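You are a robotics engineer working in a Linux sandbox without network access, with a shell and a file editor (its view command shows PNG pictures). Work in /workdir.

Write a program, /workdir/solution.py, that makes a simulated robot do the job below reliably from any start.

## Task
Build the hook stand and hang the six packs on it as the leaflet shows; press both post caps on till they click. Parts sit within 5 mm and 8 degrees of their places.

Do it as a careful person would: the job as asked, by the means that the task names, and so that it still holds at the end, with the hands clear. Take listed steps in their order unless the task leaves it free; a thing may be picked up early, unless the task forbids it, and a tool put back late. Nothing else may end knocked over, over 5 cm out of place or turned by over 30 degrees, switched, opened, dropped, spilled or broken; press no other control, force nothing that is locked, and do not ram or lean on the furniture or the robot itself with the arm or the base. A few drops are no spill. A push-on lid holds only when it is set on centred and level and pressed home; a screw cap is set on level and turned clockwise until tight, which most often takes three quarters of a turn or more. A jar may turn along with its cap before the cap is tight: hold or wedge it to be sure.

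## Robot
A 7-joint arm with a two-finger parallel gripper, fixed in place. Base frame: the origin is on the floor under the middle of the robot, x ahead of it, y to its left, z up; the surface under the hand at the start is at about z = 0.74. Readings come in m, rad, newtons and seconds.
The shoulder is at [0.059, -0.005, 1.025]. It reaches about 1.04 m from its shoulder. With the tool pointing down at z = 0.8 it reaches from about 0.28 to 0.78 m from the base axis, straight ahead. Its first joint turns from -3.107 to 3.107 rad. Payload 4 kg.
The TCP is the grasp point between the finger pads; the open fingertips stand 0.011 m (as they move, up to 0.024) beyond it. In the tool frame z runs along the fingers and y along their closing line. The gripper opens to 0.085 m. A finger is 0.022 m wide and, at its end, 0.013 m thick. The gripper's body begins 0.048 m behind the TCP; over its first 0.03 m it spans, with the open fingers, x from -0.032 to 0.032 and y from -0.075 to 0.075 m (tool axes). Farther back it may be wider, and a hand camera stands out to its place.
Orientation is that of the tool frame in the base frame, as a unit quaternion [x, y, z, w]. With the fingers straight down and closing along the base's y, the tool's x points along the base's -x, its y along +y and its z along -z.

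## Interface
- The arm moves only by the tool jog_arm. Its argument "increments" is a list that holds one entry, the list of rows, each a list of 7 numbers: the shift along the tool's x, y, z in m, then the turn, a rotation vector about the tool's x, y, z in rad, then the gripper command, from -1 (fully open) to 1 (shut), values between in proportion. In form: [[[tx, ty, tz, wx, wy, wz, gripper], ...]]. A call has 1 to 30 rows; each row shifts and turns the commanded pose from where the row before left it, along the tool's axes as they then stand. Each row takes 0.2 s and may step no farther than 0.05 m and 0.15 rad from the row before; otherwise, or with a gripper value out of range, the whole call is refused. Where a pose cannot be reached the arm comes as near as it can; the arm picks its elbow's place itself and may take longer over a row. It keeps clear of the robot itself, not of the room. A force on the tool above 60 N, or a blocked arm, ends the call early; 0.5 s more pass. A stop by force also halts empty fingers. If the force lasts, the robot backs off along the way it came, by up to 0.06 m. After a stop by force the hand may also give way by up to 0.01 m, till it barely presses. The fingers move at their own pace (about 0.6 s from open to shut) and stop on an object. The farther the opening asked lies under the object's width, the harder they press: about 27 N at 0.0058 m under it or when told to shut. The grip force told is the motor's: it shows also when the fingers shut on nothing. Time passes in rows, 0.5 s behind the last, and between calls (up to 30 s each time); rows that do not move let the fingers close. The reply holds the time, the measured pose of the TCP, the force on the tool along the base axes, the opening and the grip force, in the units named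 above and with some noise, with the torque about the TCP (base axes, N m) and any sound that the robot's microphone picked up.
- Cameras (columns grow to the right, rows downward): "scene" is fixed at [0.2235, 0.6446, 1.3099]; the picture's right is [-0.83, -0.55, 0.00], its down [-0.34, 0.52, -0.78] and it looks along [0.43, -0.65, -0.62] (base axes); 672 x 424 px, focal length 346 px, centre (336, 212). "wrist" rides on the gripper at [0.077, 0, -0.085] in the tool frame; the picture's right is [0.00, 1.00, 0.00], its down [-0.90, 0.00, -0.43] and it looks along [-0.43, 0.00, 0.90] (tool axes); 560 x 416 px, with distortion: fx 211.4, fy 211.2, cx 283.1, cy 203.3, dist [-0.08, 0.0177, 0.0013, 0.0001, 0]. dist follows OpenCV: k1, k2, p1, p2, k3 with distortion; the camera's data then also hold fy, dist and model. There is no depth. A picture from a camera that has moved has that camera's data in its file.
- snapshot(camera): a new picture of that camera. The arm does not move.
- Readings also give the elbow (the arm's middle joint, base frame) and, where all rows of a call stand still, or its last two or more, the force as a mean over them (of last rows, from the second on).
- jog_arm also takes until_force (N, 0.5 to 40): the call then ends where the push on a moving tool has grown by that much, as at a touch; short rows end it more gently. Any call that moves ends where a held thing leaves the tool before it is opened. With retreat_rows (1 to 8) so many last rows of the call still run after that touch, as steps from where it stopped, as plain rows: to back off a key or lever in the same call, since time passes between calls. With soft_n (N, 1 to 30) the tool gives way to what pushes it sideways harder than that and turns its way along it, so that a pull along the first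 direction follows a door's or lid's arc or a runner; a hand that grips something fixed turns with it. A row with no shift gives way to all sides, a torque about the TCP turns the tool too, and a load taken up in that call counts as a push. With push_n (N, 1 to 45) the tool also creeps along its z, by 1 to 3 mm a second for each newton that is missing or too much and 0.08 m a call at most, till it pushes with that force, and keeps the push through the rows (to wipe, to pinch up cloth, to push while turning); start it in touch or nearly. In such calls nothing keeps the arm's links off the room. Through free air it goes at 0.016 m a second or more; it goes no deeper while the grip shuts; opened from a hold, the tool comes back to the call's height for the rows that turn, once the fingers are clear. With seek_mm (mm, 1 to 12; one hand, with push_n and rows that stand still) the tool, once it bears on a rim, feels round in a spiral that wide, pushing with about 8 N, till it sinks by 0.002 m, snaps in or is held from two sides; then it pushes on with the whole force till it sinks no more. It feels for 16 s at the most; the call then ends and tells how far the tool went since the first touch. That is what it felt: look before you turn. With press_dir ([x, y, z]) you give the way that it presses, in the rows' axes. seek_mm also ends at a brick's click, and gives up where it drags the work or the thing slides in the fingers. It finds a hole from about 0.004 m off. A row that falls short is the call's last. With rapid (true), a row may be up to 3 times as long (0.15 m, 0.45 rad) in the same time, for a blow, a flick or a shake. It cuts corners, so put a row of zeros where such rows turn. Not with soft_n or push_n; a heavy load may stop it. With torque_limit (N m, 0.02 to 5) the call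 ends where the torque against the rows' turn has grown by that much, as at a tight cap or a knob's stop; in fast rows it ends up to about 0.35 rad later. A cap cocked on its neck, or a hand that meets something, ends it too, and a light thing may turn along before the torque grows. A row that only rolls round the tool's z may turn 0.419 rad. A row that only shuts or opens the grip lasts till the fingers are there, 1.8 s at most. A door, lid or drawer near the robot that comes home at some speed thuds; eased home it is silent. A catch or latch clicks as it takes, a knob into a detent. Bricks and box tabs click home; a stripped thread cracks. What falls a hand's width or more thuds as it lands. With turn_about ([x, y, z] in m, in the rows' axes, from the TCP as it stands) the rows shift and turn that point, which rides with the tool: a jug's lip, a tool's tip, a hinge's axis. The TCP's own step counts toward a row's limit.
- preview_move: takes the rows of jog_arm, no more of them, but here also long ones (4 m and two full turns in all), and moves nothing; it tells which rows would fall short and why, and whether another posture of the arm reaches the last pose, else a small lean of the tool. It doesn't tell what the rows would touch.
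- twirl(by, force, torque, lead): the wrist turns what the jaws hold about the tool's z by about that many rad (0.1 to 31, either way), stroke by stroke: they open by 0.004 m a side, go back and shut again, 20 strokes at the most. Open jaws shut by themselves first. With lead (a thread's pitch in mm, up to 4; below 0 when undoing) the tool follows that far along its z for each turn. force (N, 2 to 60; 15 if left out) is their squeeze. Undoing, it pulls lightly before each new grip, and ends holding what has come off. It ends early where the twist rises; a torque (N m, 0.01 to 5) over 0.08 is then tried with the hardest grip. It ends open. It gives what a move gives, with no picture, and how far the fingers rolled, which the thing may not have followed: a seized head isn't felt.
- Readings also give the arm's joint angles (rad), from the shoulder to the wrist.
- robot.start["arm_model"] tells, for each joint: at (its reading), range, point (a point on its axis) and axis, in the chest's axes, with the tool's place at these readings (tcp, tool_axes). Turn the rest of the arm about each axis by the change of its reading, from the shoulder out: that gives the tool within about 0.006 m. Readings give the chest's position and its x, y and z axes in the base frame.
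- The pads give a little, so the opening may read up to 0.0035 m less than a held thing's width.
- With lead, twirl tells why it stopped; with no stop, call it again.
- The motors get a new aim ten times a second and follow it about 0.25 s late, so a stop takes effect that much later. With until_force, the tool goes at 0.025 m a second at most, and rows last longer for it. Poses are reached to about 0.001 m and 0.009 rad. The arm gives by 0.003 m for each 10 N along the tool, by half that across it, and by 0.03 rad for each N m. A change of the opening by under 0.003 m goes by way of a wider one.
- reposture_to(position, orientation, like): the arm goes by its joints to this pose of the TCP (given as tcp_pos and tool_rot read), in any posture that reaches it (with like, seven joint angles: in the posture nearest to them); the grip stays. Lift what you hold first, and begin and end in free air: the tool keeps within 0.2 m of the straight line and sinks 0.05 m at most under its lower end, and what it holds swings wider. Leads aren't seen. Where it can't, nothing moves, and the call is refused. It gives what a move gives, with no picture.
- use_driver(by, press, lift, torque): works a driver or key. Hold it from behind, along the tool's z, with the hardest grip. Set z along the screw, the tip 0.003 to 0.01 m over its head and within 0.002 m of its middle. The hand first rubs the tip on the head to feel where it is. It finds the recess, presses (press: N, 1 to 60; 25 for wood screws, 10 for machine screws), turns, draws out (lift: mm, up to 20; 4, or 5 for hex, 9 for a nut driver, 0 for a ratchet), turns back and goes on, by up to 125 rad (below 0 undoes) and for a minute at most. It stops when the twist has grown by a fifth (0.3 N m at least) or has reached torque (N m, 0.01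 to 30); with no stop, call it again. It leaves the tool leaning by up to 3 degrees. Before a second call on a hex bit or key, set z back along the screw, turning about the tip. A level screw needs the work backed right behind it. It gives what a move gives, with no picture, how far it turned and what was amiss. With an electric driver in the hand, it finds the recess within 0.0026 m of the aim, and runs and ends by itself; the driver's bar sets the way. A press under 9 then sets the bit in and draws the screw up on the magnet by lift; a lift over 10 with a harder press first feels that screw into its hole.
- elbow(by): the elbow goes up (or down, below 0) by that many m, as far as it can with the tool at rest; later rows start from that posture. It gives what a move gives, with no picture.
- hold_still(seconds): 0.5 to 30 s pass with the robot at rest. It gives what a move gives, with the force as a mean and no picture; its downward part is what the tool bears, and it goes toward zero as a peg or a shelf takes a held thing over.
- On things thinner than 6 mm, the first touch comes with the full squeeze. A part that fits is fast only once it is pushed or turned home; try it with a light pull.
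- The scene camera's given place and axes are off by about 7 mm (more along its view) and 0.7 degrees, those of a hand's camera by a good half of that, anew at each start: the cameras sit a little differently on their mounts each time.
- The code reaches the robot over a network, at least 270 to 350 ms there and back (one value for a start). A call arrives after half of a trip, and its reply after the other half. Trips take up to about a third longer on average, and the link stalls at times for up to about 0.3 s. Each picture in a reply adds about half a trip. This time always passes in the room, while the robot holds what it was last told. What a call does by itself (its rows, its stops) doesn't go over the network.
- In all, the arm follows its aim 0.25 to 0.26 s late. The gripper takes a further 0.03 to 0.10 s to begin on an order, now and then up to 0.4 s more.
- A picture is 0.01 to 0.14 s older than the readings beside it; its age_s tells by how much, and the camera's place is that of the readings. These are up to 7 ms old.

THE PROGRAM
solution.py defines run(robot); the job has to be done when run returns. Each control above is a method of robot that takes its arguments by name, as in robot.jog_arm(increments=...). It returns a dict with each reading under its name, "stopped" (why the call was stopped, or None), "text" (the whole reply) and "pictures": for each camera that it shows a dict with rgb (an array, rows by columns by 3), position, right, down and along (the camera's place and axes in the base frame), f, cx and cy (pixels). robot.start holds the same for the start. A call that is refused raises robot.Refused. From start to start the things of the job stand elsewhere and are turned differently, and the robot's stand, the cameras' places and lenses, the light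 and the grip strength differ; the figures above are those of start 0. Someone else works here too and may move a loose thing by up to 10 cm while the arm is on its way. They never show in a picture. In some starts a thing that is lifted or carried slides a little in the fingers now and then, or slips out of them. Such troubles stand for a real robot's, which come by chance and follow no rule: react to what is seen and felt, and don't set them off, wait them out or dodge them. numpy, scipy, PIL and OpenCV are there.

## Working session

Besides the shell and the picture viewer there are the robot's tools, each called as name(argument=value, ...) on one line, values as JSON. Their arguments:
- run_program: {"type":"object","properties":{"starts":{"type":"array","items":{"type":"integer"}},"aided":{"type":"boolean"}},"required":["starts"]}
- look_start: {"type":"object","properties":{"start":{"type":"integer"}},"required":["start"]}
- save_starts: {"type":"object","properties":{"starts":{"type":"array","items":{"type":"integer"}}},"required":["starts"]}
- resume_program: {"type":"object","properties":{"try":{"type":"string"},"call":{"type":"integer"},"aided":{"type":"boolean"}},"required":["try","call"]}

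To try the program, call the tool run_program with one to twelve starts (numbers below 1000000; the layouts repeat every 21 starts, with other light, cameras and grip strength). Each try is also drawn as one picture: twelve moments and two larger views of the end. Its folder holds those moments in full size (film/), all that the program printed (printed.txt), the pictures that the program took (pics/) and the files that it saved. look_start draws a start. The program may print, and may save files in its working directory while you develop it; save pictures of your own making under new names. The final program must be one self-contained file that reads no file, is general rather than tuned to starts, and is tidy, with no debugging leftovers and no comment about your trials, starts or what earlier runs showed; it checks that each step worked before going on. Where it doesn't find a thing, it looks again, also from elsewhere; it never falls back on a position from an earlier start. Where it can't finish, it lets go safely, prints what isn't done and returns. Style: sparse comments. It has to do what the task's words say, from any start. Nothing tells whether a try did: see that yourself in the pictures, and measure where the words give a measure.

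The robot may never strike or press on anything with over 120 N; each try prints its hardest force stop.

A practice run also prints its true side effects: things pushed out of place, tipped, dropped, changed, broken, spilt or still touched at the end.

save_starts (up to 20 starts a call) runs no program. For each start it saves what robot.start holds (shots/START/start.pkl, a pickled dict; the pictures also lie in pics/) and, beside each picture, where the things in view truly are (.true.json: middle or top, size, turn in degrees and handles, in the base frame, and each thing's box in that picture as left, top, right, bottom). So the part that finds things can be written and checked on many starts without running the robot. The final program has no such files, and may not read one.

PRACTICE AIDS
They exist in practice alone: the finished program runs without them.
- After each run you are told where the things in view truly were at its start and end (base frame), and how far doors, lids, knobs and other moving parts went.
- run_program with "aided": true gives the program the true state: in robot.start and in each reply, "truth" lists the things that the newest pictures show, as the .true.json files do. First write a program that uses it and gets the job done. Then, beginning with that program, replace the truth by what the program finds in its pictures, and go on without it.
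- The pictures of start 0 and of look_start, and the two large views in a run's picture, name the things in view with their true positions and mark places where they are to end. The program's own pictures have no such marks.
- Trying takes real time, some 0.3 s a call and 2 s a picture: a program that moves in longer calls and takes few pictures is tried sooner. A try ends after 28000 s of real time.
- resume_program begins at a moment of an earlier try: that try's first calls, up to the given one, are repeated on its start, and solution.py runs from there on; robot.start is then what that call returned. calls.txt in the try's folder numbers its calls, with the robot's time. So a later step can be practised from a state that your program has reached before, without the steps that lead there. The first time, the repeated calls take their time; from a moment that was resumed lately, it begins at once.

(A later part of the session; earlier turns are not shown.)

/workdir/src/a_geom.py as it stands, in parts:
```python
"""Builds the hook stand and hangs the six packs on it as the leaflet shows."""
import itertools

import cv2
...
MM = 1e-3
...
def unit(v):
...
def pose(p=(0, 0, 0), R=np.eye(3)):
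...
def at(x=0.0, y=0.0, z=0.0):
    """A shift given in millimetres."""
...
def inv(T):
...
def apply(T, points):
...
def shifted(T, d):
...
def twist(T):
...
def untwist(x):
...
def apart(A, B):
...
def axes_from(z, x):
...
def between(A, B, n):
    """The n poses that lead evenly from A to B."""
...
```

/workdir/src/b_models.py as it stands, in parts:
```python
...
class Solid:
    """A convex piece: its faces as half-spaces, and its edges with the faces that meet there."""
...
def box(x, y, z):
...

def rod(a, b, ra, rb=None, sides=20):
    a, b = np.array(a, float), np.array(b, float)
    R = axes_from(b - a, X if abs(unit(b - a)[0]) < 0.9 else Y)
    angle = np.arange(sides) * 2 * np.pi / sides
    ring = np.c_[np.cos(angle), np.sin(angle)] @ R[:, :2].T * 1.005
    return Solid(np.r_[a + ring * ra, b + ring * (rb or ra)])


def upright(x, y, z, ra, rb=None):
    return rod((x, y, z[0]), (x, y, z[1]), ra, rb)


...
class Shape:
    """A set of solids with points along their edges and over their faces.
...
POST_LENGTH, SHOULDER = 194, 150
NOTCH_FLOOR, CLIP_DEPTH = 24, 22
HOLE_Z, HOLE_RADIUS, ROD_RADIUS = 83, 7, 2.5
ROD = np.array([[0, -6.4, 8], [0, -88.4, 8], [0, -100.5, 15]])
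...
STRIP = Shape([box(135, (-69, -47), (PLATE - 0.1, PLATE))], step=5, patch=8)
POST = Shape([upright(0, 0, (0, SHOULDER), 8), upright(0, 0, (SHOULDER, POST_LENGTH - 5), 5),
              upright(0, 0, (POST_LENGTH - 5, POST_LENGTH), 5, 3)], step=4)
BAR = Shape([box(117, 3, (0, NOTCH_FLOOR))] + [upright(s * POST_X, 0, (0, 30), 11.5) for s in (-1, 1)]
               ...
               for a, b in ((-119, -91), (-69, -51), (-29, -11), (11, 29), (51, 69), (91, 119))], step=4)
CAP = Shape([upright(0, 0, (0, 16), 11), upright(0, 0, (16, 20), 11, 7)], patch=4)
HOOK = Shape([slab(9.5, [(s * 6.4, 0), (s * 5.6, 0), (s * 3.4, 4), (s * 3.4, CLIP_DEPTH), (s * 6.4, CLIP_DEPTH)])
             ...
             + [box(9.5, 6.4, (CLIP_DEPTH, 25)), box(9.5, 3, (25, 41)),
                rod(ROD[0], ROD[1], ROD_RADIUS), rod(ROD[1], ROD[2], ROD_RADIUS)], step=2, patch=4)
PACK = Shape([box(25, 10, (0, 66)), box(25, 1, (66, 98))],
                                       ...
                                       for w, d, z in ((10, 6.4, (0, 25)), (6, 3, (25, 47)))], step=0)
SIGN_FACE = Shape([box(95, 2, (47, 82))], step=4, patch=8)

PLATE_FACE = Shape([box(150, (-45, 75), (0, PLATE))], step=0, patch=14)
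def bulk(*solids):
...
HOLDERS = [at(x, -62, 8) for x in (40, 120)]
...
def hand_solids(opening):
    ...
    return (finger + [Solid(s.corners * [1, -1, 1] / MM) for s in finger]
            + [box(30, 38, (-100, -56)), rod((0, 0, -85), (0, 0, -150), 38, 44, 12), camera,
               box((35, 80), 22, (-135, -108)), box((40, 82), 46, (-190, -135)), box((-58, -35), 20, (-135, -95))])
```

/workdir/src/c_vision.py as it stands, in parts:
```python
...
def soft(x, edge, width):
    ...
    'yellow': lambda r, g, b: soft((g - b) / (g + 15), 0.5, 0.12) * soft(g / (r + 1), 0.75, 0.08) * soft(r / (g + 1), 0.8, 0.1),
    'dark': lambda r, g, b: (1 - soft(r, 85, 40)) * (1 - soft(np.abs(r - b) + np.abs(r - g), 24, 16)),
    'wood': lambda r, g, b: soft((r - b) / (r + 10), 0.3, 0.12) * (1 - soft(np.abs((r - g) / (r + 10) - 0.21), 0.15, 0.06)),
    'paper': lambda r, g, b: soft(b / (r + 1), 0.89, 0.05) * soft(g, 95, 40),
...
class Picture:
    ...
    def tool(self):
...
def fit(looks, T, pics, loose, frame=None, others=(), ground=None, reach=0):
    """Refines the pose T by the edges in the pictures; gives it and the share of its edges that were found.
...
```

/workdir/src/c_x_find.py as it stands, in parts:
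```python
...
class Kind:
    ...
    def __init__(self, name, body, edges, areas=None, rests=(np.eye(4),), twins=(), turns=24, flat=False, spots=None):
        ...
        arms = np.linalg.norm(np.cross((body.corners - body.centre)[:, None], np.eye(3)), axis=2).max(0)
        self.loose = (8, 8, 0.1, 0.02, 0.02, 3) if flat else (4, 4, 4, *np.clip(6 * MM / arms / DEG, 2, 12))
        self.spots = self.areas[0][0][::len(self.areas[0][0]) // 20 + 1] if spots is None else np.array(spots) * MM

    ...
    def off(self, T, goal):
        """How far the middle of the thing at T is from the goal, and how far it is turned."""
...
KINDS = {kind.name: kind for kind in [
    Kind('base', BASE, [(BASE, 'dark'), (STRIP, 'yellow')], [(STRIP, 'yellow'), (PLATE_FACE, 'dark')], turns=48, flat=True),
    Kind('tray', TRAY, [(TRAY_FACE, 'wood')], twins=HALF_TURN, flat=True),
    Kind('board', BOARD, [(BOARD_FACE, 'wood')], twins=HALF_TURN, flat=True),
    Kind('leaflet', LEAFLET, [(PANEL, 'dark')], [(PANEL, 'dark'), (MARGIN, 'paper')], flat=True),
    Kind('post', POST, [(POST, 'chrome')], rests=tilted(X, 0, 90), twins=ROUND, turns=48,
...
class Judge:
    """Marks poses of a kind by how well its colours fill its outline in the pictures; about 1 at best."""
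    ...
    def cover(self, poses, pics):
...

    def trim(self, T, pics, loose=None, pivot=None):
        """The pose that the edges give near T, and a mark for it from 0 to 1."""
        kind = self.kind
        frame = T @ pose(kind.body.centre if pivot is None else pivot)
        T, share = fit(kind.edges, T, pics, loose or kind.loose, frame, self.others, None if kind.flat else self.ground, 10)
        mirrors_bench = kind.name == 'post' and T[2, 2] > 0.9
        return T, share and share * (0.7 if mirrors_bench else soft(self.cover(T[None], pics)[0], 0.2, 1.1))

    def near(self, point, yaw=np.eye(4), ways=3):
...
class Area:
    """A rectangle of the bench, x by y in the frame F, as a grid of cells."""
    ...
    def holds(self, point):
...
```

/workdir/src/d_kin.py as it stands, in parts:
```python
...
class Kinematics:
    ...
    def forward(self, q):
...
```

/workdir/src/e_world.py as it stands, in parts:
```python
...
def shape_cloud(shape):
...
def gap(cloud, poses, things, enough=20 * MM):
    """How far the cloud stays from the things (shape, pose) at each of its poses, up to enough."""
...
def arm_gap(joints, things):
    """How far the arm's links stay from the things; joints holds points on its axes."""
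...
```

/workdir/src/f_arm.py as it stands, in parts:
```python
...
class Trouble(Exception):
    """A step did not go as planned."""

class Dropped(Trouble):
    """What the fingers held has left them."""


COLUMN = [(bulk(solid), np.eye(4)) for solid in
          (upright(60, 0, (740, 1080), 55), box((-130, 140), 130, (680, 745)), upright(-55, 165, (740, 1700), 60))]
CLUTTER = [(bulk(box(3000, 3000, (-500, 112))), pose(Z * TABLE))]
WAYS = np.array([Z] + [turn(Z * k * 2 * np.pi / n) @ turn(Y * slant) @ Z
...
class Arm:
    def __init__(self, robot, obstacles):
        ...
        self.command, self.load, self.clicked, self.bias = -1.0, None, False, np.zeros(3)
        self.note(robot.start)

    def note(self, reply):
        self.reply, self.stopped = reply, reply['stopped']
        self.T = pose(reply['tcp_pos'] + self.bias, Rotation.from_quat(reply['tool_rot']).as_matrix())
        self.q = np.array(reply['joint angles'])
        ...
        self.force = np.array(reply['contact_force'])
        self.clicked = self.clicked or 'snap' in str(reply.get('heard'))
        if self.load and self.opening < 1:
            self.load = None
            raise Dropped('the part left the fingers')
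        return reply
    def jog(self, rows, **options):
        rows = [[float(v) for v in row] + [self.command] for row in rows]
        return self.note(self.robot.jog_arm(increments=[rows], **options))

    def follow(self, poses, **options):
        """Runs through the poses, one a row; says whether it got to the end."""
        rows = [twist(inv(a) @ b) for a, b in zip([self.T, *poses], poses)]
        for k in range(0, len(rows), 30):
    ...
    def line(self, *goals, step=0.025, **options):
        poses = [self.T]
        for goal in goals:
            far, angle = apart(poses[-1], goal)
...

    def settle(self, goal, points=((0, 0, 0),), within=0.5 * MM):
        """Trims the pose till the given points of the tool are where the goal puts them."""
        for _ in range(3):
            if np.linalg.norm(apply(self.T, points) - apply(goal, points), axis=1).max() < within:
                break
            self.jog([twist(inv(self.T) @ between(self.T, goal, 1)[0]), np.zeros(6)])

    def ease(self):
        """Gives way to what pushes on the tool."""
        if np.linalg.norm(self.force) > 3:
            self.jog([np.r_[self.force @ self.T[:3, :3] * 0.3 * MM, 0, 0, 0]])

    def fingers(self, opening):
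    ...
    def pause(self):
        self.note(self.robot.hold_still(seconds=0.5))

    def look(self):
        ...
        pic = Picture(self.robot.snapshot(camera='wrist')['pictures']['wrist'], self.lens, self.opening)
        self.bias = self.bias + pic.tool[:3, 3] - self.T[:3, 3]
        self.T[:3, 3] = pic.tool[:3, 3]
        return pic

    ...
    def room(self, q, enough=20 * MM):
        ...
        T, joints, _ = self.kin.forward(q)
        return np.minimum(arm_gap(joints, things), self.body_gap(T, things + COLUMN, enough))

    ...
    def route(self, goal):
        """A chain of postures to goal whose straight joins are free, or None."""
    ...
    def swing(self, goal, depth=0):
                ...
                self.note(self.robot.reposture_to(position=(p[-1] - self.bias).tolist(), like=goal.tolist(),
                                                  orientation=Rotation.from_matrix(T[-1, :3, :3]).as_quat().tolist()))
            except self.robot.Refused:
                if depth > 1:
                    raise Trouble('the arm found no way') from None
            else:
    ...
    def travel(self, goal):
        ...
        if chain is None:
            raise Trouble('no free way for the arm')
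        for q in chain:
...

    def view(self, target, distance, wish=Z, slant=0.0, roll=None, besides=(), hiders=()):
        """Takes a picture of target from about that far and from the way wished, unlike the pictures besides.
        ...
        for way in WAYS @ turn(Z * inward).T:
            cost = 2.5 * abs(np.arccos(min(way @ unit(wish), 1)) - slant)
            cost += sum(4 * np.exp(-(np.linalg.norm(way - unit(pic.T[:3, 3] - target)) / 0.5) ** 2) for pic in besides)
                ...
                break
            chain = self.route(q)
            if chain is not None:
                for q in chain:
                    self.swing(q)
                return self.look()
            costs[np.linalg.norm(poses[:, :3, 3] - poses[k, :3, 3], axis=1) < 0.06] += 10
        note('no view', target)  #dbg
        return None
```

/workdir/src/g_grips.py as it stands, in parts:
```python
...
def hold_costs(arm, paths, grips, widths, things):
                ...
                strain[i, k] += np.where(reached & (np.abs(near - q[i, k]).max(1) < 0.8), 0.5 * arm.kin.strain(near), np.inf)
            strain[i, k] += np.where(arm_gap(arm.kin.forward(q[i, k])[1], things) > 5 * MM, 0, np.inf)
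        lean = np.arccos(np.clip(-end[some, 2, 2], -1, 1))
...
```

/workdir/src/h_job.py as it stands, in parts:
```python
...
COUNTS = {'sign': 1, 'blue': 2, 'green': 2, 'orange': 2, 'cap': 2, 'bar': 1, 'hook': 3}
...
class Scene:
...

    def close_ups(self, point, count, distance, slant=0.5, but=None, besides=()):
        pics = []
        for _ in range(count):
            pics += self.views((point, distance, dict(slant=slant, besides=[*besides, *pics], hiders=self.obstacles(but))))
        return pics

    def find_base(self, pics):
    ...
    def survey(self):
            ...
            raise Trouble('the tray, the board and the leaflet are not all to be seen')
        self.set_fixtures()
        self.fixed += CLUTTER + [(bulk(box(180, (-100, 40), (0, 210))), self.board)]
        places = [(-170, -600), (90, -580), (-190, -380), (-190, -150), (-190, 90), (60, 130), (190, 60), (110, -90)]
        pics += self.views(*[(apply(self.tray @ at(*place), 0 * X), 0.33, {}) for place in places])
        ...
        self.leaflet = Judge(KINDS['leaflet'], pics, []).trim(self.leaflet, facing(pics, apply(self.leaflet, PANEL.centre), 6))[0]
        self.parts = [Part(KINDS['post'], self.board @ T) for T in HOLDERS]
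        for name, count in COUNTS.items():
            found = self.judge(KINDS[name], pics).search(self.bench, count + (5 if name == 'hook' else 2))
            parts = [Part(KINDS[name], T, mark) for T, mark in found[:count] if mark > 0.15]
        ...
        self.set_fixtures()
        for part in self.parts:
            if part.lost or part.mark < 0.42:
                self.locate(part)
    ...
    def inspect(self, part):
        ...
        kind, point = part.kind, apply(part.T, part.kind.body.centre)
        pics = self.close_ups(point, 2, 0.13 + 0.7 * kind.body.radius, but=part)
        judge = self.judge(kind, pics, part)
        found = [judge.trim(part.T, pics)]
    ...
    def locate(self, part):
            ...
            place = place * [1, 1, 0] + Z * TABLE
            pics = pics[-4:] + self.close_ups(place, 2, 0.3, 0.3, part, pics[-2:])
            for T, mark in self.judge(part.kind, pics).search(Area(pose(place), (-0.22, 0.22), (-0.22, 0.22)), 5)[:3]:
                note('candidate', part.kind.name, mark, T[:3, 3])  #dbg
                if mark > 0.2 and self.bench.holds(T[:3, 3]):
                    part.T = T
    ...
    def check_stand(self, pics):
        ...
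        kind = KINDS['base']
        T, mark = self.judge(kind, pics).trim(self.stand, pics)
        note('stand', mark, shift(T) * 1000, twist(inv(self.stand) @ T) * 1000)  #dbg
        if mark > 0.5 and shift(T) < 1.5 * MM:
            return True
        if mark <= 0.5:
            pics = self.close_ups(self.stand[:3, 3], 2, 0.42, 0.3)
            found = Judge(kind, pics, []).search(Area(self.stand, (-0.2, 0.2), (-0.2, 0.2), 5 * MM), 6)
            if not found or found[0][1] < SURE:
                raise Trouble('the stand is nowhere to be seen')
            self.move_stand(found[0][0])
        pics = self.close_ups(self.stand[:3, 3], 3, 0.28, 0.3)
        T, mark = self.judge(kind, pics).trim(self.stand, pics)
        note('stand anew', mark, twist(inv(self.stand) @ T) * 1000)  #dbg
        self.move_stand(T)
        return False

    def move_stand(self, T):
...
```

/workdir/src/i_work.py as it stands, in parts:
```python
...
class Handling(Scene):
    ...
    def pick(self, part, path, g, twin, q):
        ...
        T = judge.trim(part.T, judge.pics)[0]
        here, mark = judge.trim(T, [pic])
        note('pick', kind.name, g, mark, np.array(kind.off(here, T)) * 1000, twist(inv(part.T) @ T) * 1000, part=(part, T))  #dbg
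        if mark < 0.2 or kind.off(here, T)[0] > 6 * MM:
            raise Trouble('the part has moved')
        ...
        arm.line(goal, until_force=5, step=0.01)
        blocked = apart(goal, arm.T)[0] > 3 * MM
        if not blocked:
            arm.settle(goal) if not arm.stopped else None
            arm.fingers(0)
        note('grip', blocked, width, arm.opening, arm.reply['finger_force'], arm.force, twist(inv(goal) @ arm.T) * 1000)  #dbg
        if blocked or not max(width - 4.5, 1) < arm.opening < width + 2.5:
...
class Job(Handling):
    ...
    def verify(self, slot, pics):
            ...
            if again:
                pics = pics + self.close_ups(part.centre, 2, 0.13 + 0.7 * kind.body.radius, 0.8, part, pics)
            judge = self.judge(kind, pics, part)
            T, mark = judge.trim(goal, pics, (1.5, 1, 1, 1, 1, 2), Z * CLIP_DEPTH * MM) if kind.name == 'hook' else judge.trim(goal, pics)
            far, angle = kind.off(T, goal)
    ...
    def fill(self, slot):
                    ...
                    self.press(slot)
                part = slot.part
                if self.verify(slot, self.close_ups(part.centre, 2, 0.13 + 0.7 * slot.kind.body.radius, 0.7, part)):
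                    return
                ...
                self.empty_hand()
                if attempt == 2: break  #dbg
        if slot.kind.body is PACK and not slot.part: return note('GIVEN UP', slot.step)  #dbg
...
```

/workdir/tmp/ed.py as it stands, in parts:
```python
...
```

View /workdir/tmp/a.png

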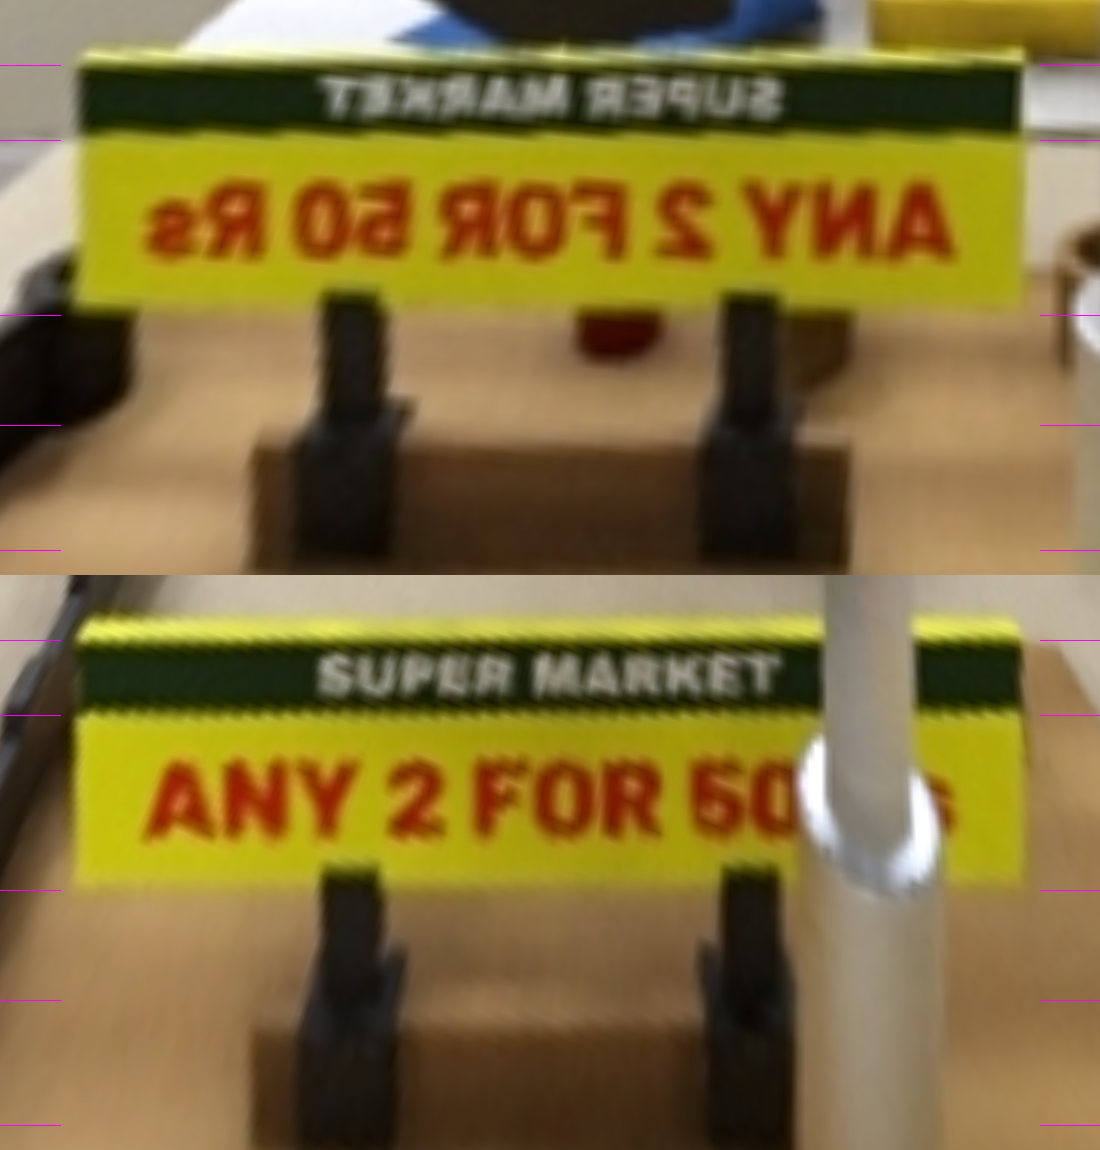

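```bash
cd /workdir && python3 - <<'EOF'
exec(open('tmp/ed.py').read())
sub('b_models','''def rod(a, b, ra, rb=None, sides=20):
    a, b = np.array(a, float), np.array(b, float)
    R = axes_from(b - a, X if abs(unit(b - a)[0]) < 0.9 else Y)
    angle = np.arange(sides) * 2 * np.pi / sides
    ring = np.c_[np.cos(angle), np.sin(angle)] @ R[:, :2].T * 1.005
    return Solid(np.r_[a + ring * ra, b + ring * (rb or ra)])


def upright(x, y, z, ra, rb=None):
    return rod((x, y, z[0]), (x, y, z[1]), ra, rb)
''','''def rod(points, radii, sides=20):
    """A round piece with the given radii at the given points of its axis."""
    points = np.array(points, float)
    angle = np.arange(sides) * 2 * np.pi / sides
    ring = np.c_[np.cos(angle), np.sin(angle)] @ axes_from(points[-1] - points[0], X)[:, :2].T * 1.005
    return Solid(points[:, None] + ring * np.reshape(radii, (-1, 1, 1)))


def upright(x, y, heights, radii):
    return rod([(x, y, z) for z in heights], radii)
''')
sub('b_models','''upright(0, 0, (SHOULDER, POST_LENGTH - 5), 5),
              upright(0, 0, (POST_LENGTH - 5, POST_LENGTH), 5, 3)], step=4)''','''upright(0, 0, (SHOULDER, POST_LENGTH - 5, POST_LENGTH), (5, 5, 3))], step=4)''')
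sub('b_models','Shape([upright(0, 0, (0, 16), 11), upright(0, 0, (16, 20), 11, 7)], patch=4)','Shape([upright(0, 0, (0, 16, 20), (11, 11, 7))], patch=4)')
sub('b_models','rod(ROD[0], ROD[1], ROD_RADIUS), rod(ROD[1], ROD[2], ROD_RADIUS)','rod(ROD[:2], ROD_RADIUS), rod(ROD[1:], ROD_RADIUS)')
sub('b_models','rod((0, 0, -85), (0, 0, -150), 38, 44, 12)','rod([(0, 0, -85), (0, 0, -150)], (38, 44), 12)')
sub('b_models','''SIGN_FACE = Shape([box(95, 2, (47, 82))], step=4, patch=8)
''','''SIGN_FACE = Shape([box(95, 2, (47, 97))], [((-94, 2 * s, z), (94, 2 * s, z), s * Y, way) for s in (-1, 1) for z, way in ((83, Z), (97, -Z))],
                  step=4, patch=8, paint=lambda p, n: 1.0 - (np.abs(n[:, 1]) > 0.9) * (p[:, 2] > 83))''')
sub('c_vision','''    'dark': lambda r, g, b: (1 - soft(r, 85, 40)) * (1 - soft(np.abs(r - b) + np.abs(r - g), 24, 16)),
''','''    'dark': lambda r, g, b: (1 - soft(r, 95, 40)) * (1 - soft(np.abs(r - b) + np.abs(r - g), 42, 20)),
    'slate': lambda r, g, b: (1 - soft(r, 140, 40)) * (1 - soft(np.abs(r - b) + np.abs(r - g), 18, 14)),
''')
sub('c_x_find',"(PLATE_FACE, 'dark')","(PLATE_FACE, 'slate')")
sub('c_x_find','''    def trim(self, T, pics, loose=None, pivot=None):
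        """The pose that the edges give near T, and a mark for it from 0 to 1."""
        kind = self.kind
        frame = T @ pose(kind.body.centre if pivot is None else pivot)
        T, share = fit(kind.edges, T, pics, loose or kind.loose, frame, self.others, None if kind.flat else self.ground, 10)
        mirrors_bench = kind.name == 'post' and T[2, 2] > 0.9
        return T, share and share * (0.7 if mirrors_bench else soft(self.cover(T[None], pics)[0], 0.2, 1.1))
''','''    def fit(self, T, pics, reach=0, loose=None, pivot=None):
        kind = self.kind
        frame = T @ pose(kind.body.centre if pivot is None else pivot)
        return fit(kind.edges, T, pics, loose or kind.loose, frame, self.others, None if kind.flat else self.ground, reach)

    def mark(self, T, share, pics):
        """From 0 to 1. A standing post mirrors the bench, so its colour tells nothing; few things lie upside down."""
        if not share or self.kind.name == 'post' and T[2, 2] > 0.9:
            return 0.7 * share
        return share * soft(self.cover(T[None], pics)[0], 0.2, 1.1) * (0.85 if T[2, 2] < -0.7 else 1)

    def trim(self, T, pics, **options):
        """The pose that the edges give near T, and its mark."""
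        found = [self.fit(T, pics, reach, **options) for reach in (0, 10)]
        return max(((T, self.mark(T, share, pics)) for T, share in found), key=lambda f: f[1])
''')
sub('c_x_find','''        self.loose = (8''','''        size = np.ptp(body.corners, axis=0)
        self.length = np.eye(3)[size.argmax()] * (size.max() > 1.8 * np.median(size))
        self.loose = (8''')

# the arm
sub('f_arm','''COLUMN = [(bulk(solid), np.eye(4)) for solid in
          (upright(60, 0, (740, 1080), 55), box((-130, 140), 130, (680, 745)), upright(-55, 165, (740, 1700), 60))]
''','''MAST = [(bulk(upright(-55, 165, (740, 1700), 78)), np.eye(4))]
COLUMN = MAST + [(bulk(upright(60, 0, (740, 1080), 55), box((-130, 140), 130, (680, 745))), np.eye(4))]
''')
sub('f_arm','np.minimum(arm_gap(joints, things),','np.minimum(arm_gap(joints, things + MAST),')
sub('g_grips','arm_gap(arm.kin.forward(q[i, k])[1], things)','arm_gap(arm.kin.forward(q[i, k])[1], things + MAST)')
sub('f_arm','''        self.note(robot.start)

    def note(self, reply):
''','''        self.note(robot.start)

    def note(self, reply, aim=None):
        """Takes in a reply. aim is the commanded pose, where that is known."""
''')
sub('f_arm','''        self.clicked = self.clicked or''','''        self.aim = shifted(self.T, -self.force * GIVE) if aim is None or self.stopped else aim
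        self.clicked = self.clicked or''')
sub('f_arm','''        rows = [[float(v) for v in row] + [self.command] for row in rows]
        return self.note(self.robot.jog_arm(increments=[rows], **options))
''','''        aim = None if 'push_n' in options else functools.reduce(np.matmul, untwist(np.array(rows)), self.aim)
        self.note(self.robot.jog_arm(increments=[[[*map(float, row), self.command] for row in rows]], **options), aim)
''')
sub('a_geom','import itertools\n','import functools\nimport itertools\n')
sub('f_arm','zip([self.T, *poses], poses)','zip([self.aim, *poses], poses)')
sub('f_arm','''        poses = [self.T]
        for goal''','''        poses = [self.aim]
        for goal''')
sub('f_arm','''    def settle(self, goal, points=((0, 0, 0),), within=0.5 * MM):''','''    def settle(self, goal, points=((0, 0, 0),), within=0.7 * MM):''')
sub('f_arm','''        for _ in range(3):
            if np.linalg.norm(apply(self.T, points)''','''        for _ in range(2):
            if np.linalg.norm(apply(self.T, points)''')
sub('f_arm','self.jog([twist(inv(self.T) @ between(self.T, goal, 1)[0]), np.zeros(6)])','self.jog([0.7 * twist(inv(self.T) @ goal), np.zeros(6)])')
sub('f_arm','''        if np.linalg.norm(self.force) > 3:
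            self.jog([np.r_[self.force @ self.T[:3, :3] * 0.3 * MM, 0, 0, 0]])
''','''        if np.linalg.norm(self.force) > 3:
            self.line(self.T)
''')
sub('f_arm','self.note(self.robot.hold_still(seconds=0.5))','self.note(self.robot.hold_still(seconds=0.5), self.aim)')
sub('f_arm','''        self.bias = self.bias + pic.tool[:3, 3] - self.T[:3, 3]
        self.T[:3, 3] = pic.tool[:3, 3]
''','''        error = pic.tool[:3, 3] - self.T[:3, 3]
        self.bias, self.T, self.aim = self.bias + error, shifted(self.T, error), shifted(self.aim, error)
''')
sub('f_arm','''orientation=Rotation.from_matrix(T[-1, :3, :3]).as_quat().tolist()))''','''orientation=Rotation.from_matrix(T[-1, :3, :3]).as_quat().tolist()), T[-1])''')
sub('f_arm','''CLUTTER = [''','''GIVE = 0.3 * MM
CLUTTER = [''')
sub('f_arm','''                    raise Trouble('the arm found no way') from None''','''                    raise NoWay('the arm found no way') from None''')
sub('f_arm','''            raise Trouble('no free way for the arm')''','''            raise NoWay('no free way for the arm')''')
sub('f_arm','''class Dropped(Trouble):
    """What the fingers held has left them."""
''','''class NoWay(Trouble):
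    """The arm cannot get there from where it is."""
''')
sub('f_arm',"raise Dropped(","raise Trouble(")
sub('f_arm','''            chain = self.route(q)
            if chain is not None:
                for q in chain:
                    self.swing(q)
                return self.look()
            costs[np.linalg.norm(poses[:, :3, 3] - poses[k, :3, 3], axis=1) < 0.06] += 10
''','''            try:
                self.travel(q)
                return self.look()
            except NoWay:
                costs[np.linalg.norm(poses[:, :3, 3] - poses[k, :3, 3], axis=1) < 0.06] += 10
''')
sub('f_arm',"roll=None, besides=(), hiders=()):","roll=None, besides=(), hiders=(), length=0 * X):")
sub('f_arm',"cost = 2.5 * abs(np.arccos(min(way @ unit(wish), 1)) - slant)","cost = 2.5 * abs(np.arccos(min(way @ unit(wish), 1)) - slant) + 4 * abs(way[:2] @ length[:2])")

# the scene
sub('h_job','''    def close_ups(self, point, count, distance, slant=0.5, but=None, besides=()):
        pics = []
        for _ in range(count):
            pics += self.views((point, distance, dict(slant=slant, besides=[*besides, *pics], hiders=self.obstacles(but))))
        return pics
''','''    def close_ups(self, point, count, distance, slant, besides=(), **options):
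        pics = []
        for _ in range(count):
            pics += self.views((point, distance, dict(slant=slant, besides=[*besides, *pics], **options)))
        return pics

    def portraits(self, part, count=2, slant=0.5, besides=()):
        """Close-ups of a part, from across its length and past what stands about."""
        kind = part.kind
        return self.close_ups(apply(part.T, kind.body.centre), count, 0.13 + 0.7 * kind.body.radius, slant, besides,
                              hiders=self.obstacles(part), length=part.T[:3, :3] @ kind.length)

    def search(self, kind, pics, area, tries):
        """Parts of the kind that are not known yet, as (pose, mark); none that would be inside a fixture."""
        return [(T, mark) for T, mark in self.judge(kind, pics).search(area, tries) if self.bench.holds(T[:3, 3])
                and gap(shape_cloud(kind.body), T[None], self.fixed[:6])[0] > -12 * MM]
''')
sub('h_job','''found = self.judge(KINDS[name], pics).search(self.bench, count + (5 if name == 'hook' else 2))''','''found = self.search(KINDS[name], pics, self.bench, count + (5 if name == 'hook' else 2))''')
sub('h_job','''        self.fixed += CLUTTER + [(bulk(box(180, (-100, 40), (0, 210))), self.board)]
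''','''        self.fixed += CLUTTER + [(bulk(box(180, (-100, 40), (0, 210))), self.board)]
''')
sub('h_job','''        self.parts = [Part(KINDS['post'], self.board @ T) for T in HOLDERS]
''','''        self.set_fixtures()
        self.parts = [Part(KINDS['post'], self.board @ T) for T in HOLDERS]
''')
sub('h_job','''        self.set_fixtures()
        for part in self.parts:
''','''        for part in self.parts:
''')
sub('h_job','self.fixed[:6])[0]','self.fixed[2:])[0]')
sub('h_job','''        pics = self.close_ups(point, 2, 0.13 + 0.7 * kind.body.radius, but=part)
''','''        pics = self.portraits(part)
''')
sub('h_job','''self.close_ups(place, 2, 0.3, 0.3, part, pics[-2:])''','''self.close_ups(place, 2, 0.3, 0.3, pics[-2:], hiders=self.obstacles(part))''')
sub('h_job','''self.judge(part.kind, pics).search(Area(pose(place), (-0.22, 0.22), (-0.22, 0.22)), 5)[:3]:''','''self.search(part.kind, pics, Area(pose(place), (-0.22, 0.22), (-0.22, 0.22)), 5)[:3]:''')
sub('h_job','if mark > 0.2 and self.bench.holds(T[:3, 3]):','if mark > 0.2:')
sub('h_job','''        T, mark = self.judge(kind, pics).trim(self.stand, pics)
        note('stand', mark, shift(T) * 1000, twist(inv(self.stand) @ T) * 1000)  #dbg
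        if mark > 0.5 and shift(T) < 1.5 * MM:
            return True
        if mark <= 0.5:
            pics = self.close_ups(self.stand[:3, 3], 2, 0.42, 0.3)
            found = Judge(kind, pics, []).search(Area(self.stand, (-0.2, 0.2), (-0.2, 0.2), 5 * MM), 6)
            if not found or found[0][1] < SURE:
                raise Trouble('the stand is nowhere to be seen')
            self.move_stand(found[0][0])
        pics = self.close_ups(self.stand[:3, 3], 3, 0.28, 0.3)
        T, mark = self.judge(kind, pics).trim(self.stand, pics)
        note('stand anew', mark, twist(inv(self.stand) @ T) * 1000)  #dbg
        self.move_stand(T)
        return False
''','''        T, share = self.judge(kind, pics).fit(self.stand, pics)
        note('stand', share, shift(T) * 1000, twist(inv(self.stand) @ T) * 1000)  #dbg
        if share > 0.75 and shift(T) < 1.5 * MM:
            return True
        pics = self.close_ups(self.stand[:3, 3], 2, 0.42, 0.3)
        judge = self.judge(kind, pics, *[part for part in self.parts if part.slot])
        found = [judge.trim(self.stand, pics)] + judge.search(Area(self.stand, (-0.2, 0.2), (-0.2, 0.2), 5 * MM), 4)
        T, mark = max(found, key=lambda f: f[1])
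        if mark < SURE:
            raise Trouble('the stand is nowhere to be seen')
        self.move_stand(T)
        pics += self.close_ups(self.stand[:3, 3], 2, 0.28, 0.3)
        judge = self.judge(kind, pics)
        T, share = max((judge.fit(T @ at(x), pics, 10) for x in (0, -15, 15)), key=lambda f: f[1])
        note('stand anew', mark, share, twist(inv(self.stand) @ T) * 1000)  #dbg
        self.move_stand(T)
        return False
''')

# handling
sub('i_work','''        here, mark = judge.trim(T, [pic])
''','''        here, mark = judge.fit(T, [pic])
''')
sub('i_work',"if mark < 0.2 or kind.off(here, T)[0] > 6 * MM:","if mark < 0.3 or kind.off(here, T)[0] > 5 * MM:")
sub('i_work','''        blocked = apart(goal, arm.T)[0] > 3 * MM
        if not blocked:
            arm.settle(goal) if not arm.stopped else None
            arm.fingers(0)
''','''        blocked = arm.stopped and apart(goal, arm.T)[0] > 3 * MM
        if not arm.stopped:
            arm.settle(goal)
        if not blocked:
            arm.fingers(0)
''')
sub('i_work','''self.close_ups(part.centre, 2, 0.13 + 0.7 * kind.body.radius, 0.8, part, pics)''','''self.portraits(part, 2, 0.8, pics)''')
sub('i_work','''judge.trim(goal, pics, (1.5, 1, 1, 1, 1, 2), Z * CLIP_DEPTH * MM) if kind.name == 'hook' else judge.trim(goal, pics)''','''judge.trim(goal, pics, **(CLIPPED if kind.name == 'hook' else {}))''')
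sub('i_work','''DROOP = ''','''CLIPPED = dict(loose=(1.5, 1, 1, 1, 1, 2), pivot=Z * CLIP_DEPTH * MM)
DROOP = ''')
sub('i_work','''                part = slot.part
                if self.verify(slot, self.close_ups(part.centre, 2, 0.13 + 0.7 * slot.kind.body.radius, 0.7, part)):''','''                if self.verify(slot, self.portraits(slot.part, 2, 0.7)):''')
sub('i_work',"if attempt == 2: break  #dbg","if attempt == 3: break  #dbg")
EOF
cat > tmp/t12.py <<'EOF'
# replays the survey's part search and base fits on recorded runs
exec(open('tmp/dev.py').read())
for run in sys.argv[1:]:
    R=Rec(run); e=R.ev('sign')[0]; j=restore(R,e); P=R.before(e['call'],99); th=R.th(P); j.parts=[p for p in j.parts if p.kind.name=='post']; out=[]
    for name,count in COUNTS.items():
        t=time.process_time(); f=j.search(KINDS[name],P,j.bench,count+(5 if name=='hook' else 2))[:count+1]
        out.append(f"{name}({time.process_time()-t:.0f}s) "+'|'.join(f"{m:.2f} {err(KINDS[name],T,th)}" for T,m in f if m>.08))
        j.parts+=[Part(KINDS[name],T) for T,m in f[:count] if m>.15]
    print(run,*out,sep='\n  ')
    o=[]
    for e in R.ev('stand')[:12]:
        j=restore(R,e); p=R.before(e['call'],1); J=j.judge(KINDS['base'],p); B=R.ev('sign')[0]['stand']; T,s=J.fit(B,p); o.append(f"{s:.2f}/{J.mark(T,s,p):.2f}/{J.fit(B@at(12),p)[1]:.2f}")
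    print('  stand',*o)
EOF
export OMP_NUM_THREADS=1 OPENBLAS_NUM_THREADS=1; (python3 tmp/t12.py 011_start120 010_start1 > tmp/o1 2>&1 & python3 tmp/t12.py 011_start112 010_start10 > tmp/o2 2>&1; wait); cat tmp/o1 tmp/o2
```

```text
011_start120
  sign(8s) 0.74 -11,0,1 t1/0
  blue(12s) 0.72 1,0,-0 t51/50|0.67 1,0,-0 t0/0
  green(13s) 0.65 1,0,-0 t0/0|0.61 1,0,-0 t0/0
  orange(11s) 0.71 1,0,-0 t0/0|0.66 1,1,1 t93/90
  cap(9s) 0.63 1,-0,2 t82/0|0.62 1,1,0 t1/0|0.12 FALSE[311 435 752]
  bar(10s) 0.71 2,0,0 t2/0
  hook(20s) 0.70 2,1,-1 t4/4|0.68 1,-0,-0 t4/4|0.61 2,-0,-0 t4/4|0.19 FALSE[334 427 767]
  stand 0.90/0.90/0.66 0.90/0.90/0.77 0.92/0.92/0.77
010_start1
  sign(8s) 0.77 -1,-1,-0 t0/0
  blue(11s) 0.63 -0,-0,0 t1/0|0.59 -1,-0,0 t0/0
  green(12s) 0.66 0,0,0 t1/0|0.63 1,0,0 t25/25
  orange(11s) 0.64 -0,-1,0 t1/0|0.62 -0,-1,0 t0/0
  cap(8s) 0.71 -0,-0,-0 t0/0|0.67 -2,-1,0 t1/0
  bar(11s) 0.45 -1,-1,-0 t180/0|0.08 FALSE[517 142 766]
  hook(25s) 0.64 2,-1,6 t67/90|0.55 1,-0,-0 t0/1|0.37 1,-1,1 t9/9|0.30 FALSE[416 571 764]
  stand
011_start112
  sign(10s) 0.52 -15,13,2 t1/0
  blue(11s) 0.58 -2,0,2 t1/0|0.58 -1,-1,0 t1/0
  green(12s) 0.56 -1,-1,-0 t10/10|0.52 -2,0,0 t1/0
  orange(10s) 0.66 -2,0,0 t1/0|0.62 -1,-1,-0 t0/0
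  cap(7s) 0.53 -2,0,1 t3/0|0.48 -1,-1,1 t94/0
  bar(11s) 0.78 -1,-1,0 t2/0
  hook(25s) 0.60 -1,-0,-1 t4/4|0.56 -2,-1,-1 t4/4|0.49 -1,-1,-0 t4/4|0.20 FALSE[614 138 768]
  stand 0.89/0.89/0.71 0.85/0.85/0.68 0.82/0.26/0.57 0.90/0.90/0.68 0.90/0.90/0.75 0.92/0.92/0.78 0.88/0.88/0.67 0.91/0.91/0.80 0.91/0.91/0.74
010_start10
  sign(8s) 0.77 1,-1,1 t2/0
  blue(12s) 0.57 0,1,1 t0/0|0.56 1,1,1 t0/0
  green(12s) 0.51 0,1,1 t1/0|0.49 -1,-1,1 t3/0
  orange(12s) 0.68 0,1,0 t1/0|0.58 1,1,0 t0/0
  cap(9s) 0.56 -0,-0,-0 t0/0|0.49 2,1,1 t94/0|0.11 FALSE[643  11 754]
  bar(10s) 0.83 0,0,0 t1/0
  hook(25s) 0.63 1,0,-0 t4/4|0.61 1,0,-0 t3/4|0.60 1,-0,-1 t86/78|0.18 FALSE[373 270 773]
  stand 0.92/0.92/0.66 0.87/0.87/0.65 0.88/0.88/0.72 0.88/0.88/0.74 0.86/0.86/0.65 0.91/0.91/0.72 0.89/0.89/0.76 0.88/0.88/0.73
```

```bash
cd /workdir; wc -l src/*.py; cat build.sh; ls tmp runs
```

```text
   97 src/a_geom.py
  189 src/b_models.py
  320 src/c_vision.py
  241 src/c_x_find.py
   91 src/d_kin.py
   64 src/e_world.py
  225 src/f_arm.py
   72 src/g_grips.py
  226 src/h_job.py
  447 src/i_work.py
 1972 total
#!/bin/bash
cd /workdir
if [ "$1" = final ]; then cat src/*.py | grep -v '#dbg' > solution.py; else cat src/*.py tmp/harness.py > solution.py; fi
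runs:
003_start0
004_start21
005_start14
006_start15
006_start3
006_start7
007_start0
007_start1
007_start10
007_start14
007_start15
007_start17
007_start18
007_start2
007_start20
007_start3
007_start5
007_start7
008_start0
009_start1
009_start10
009_start15
009_start21
010_start1
010_start10
010_start15
010_start21
011_start105
011_start106
011_start109
011_start111
011_start112
011_start120

tmp:
a.png
b.png
c.png
dev.py
ed.py
exp1.py
fake.py
fix0.pkl
fix1.pkl
fix10.pkl
fix14.pkl
fix15.pkl
fix17.pkl
fix18.pkl
fix2.pkl
fix20.pkl
fix3.pkl
fix5.pkl
fix7.pkl
found0.pkl
found1.pkl
found10.pkl
found14.pkl
found15.pkl
found17.pkl
found18.pkl
found2.pkl
found20.pkl
found3.pkl
found5.pkl
found7.pkl
geo.py
harness.py
lib0.py
lib1.py
mont.py
o1
o1.txt
o2
o2.txt
src_bak1
src_bak2
survey.py
t1.py
t10.py
t11.py
t12.py
t2.py
t3.py
t4.py
t5.py
t6.py
t7.py
t8.py
t9.py
tt.py
```

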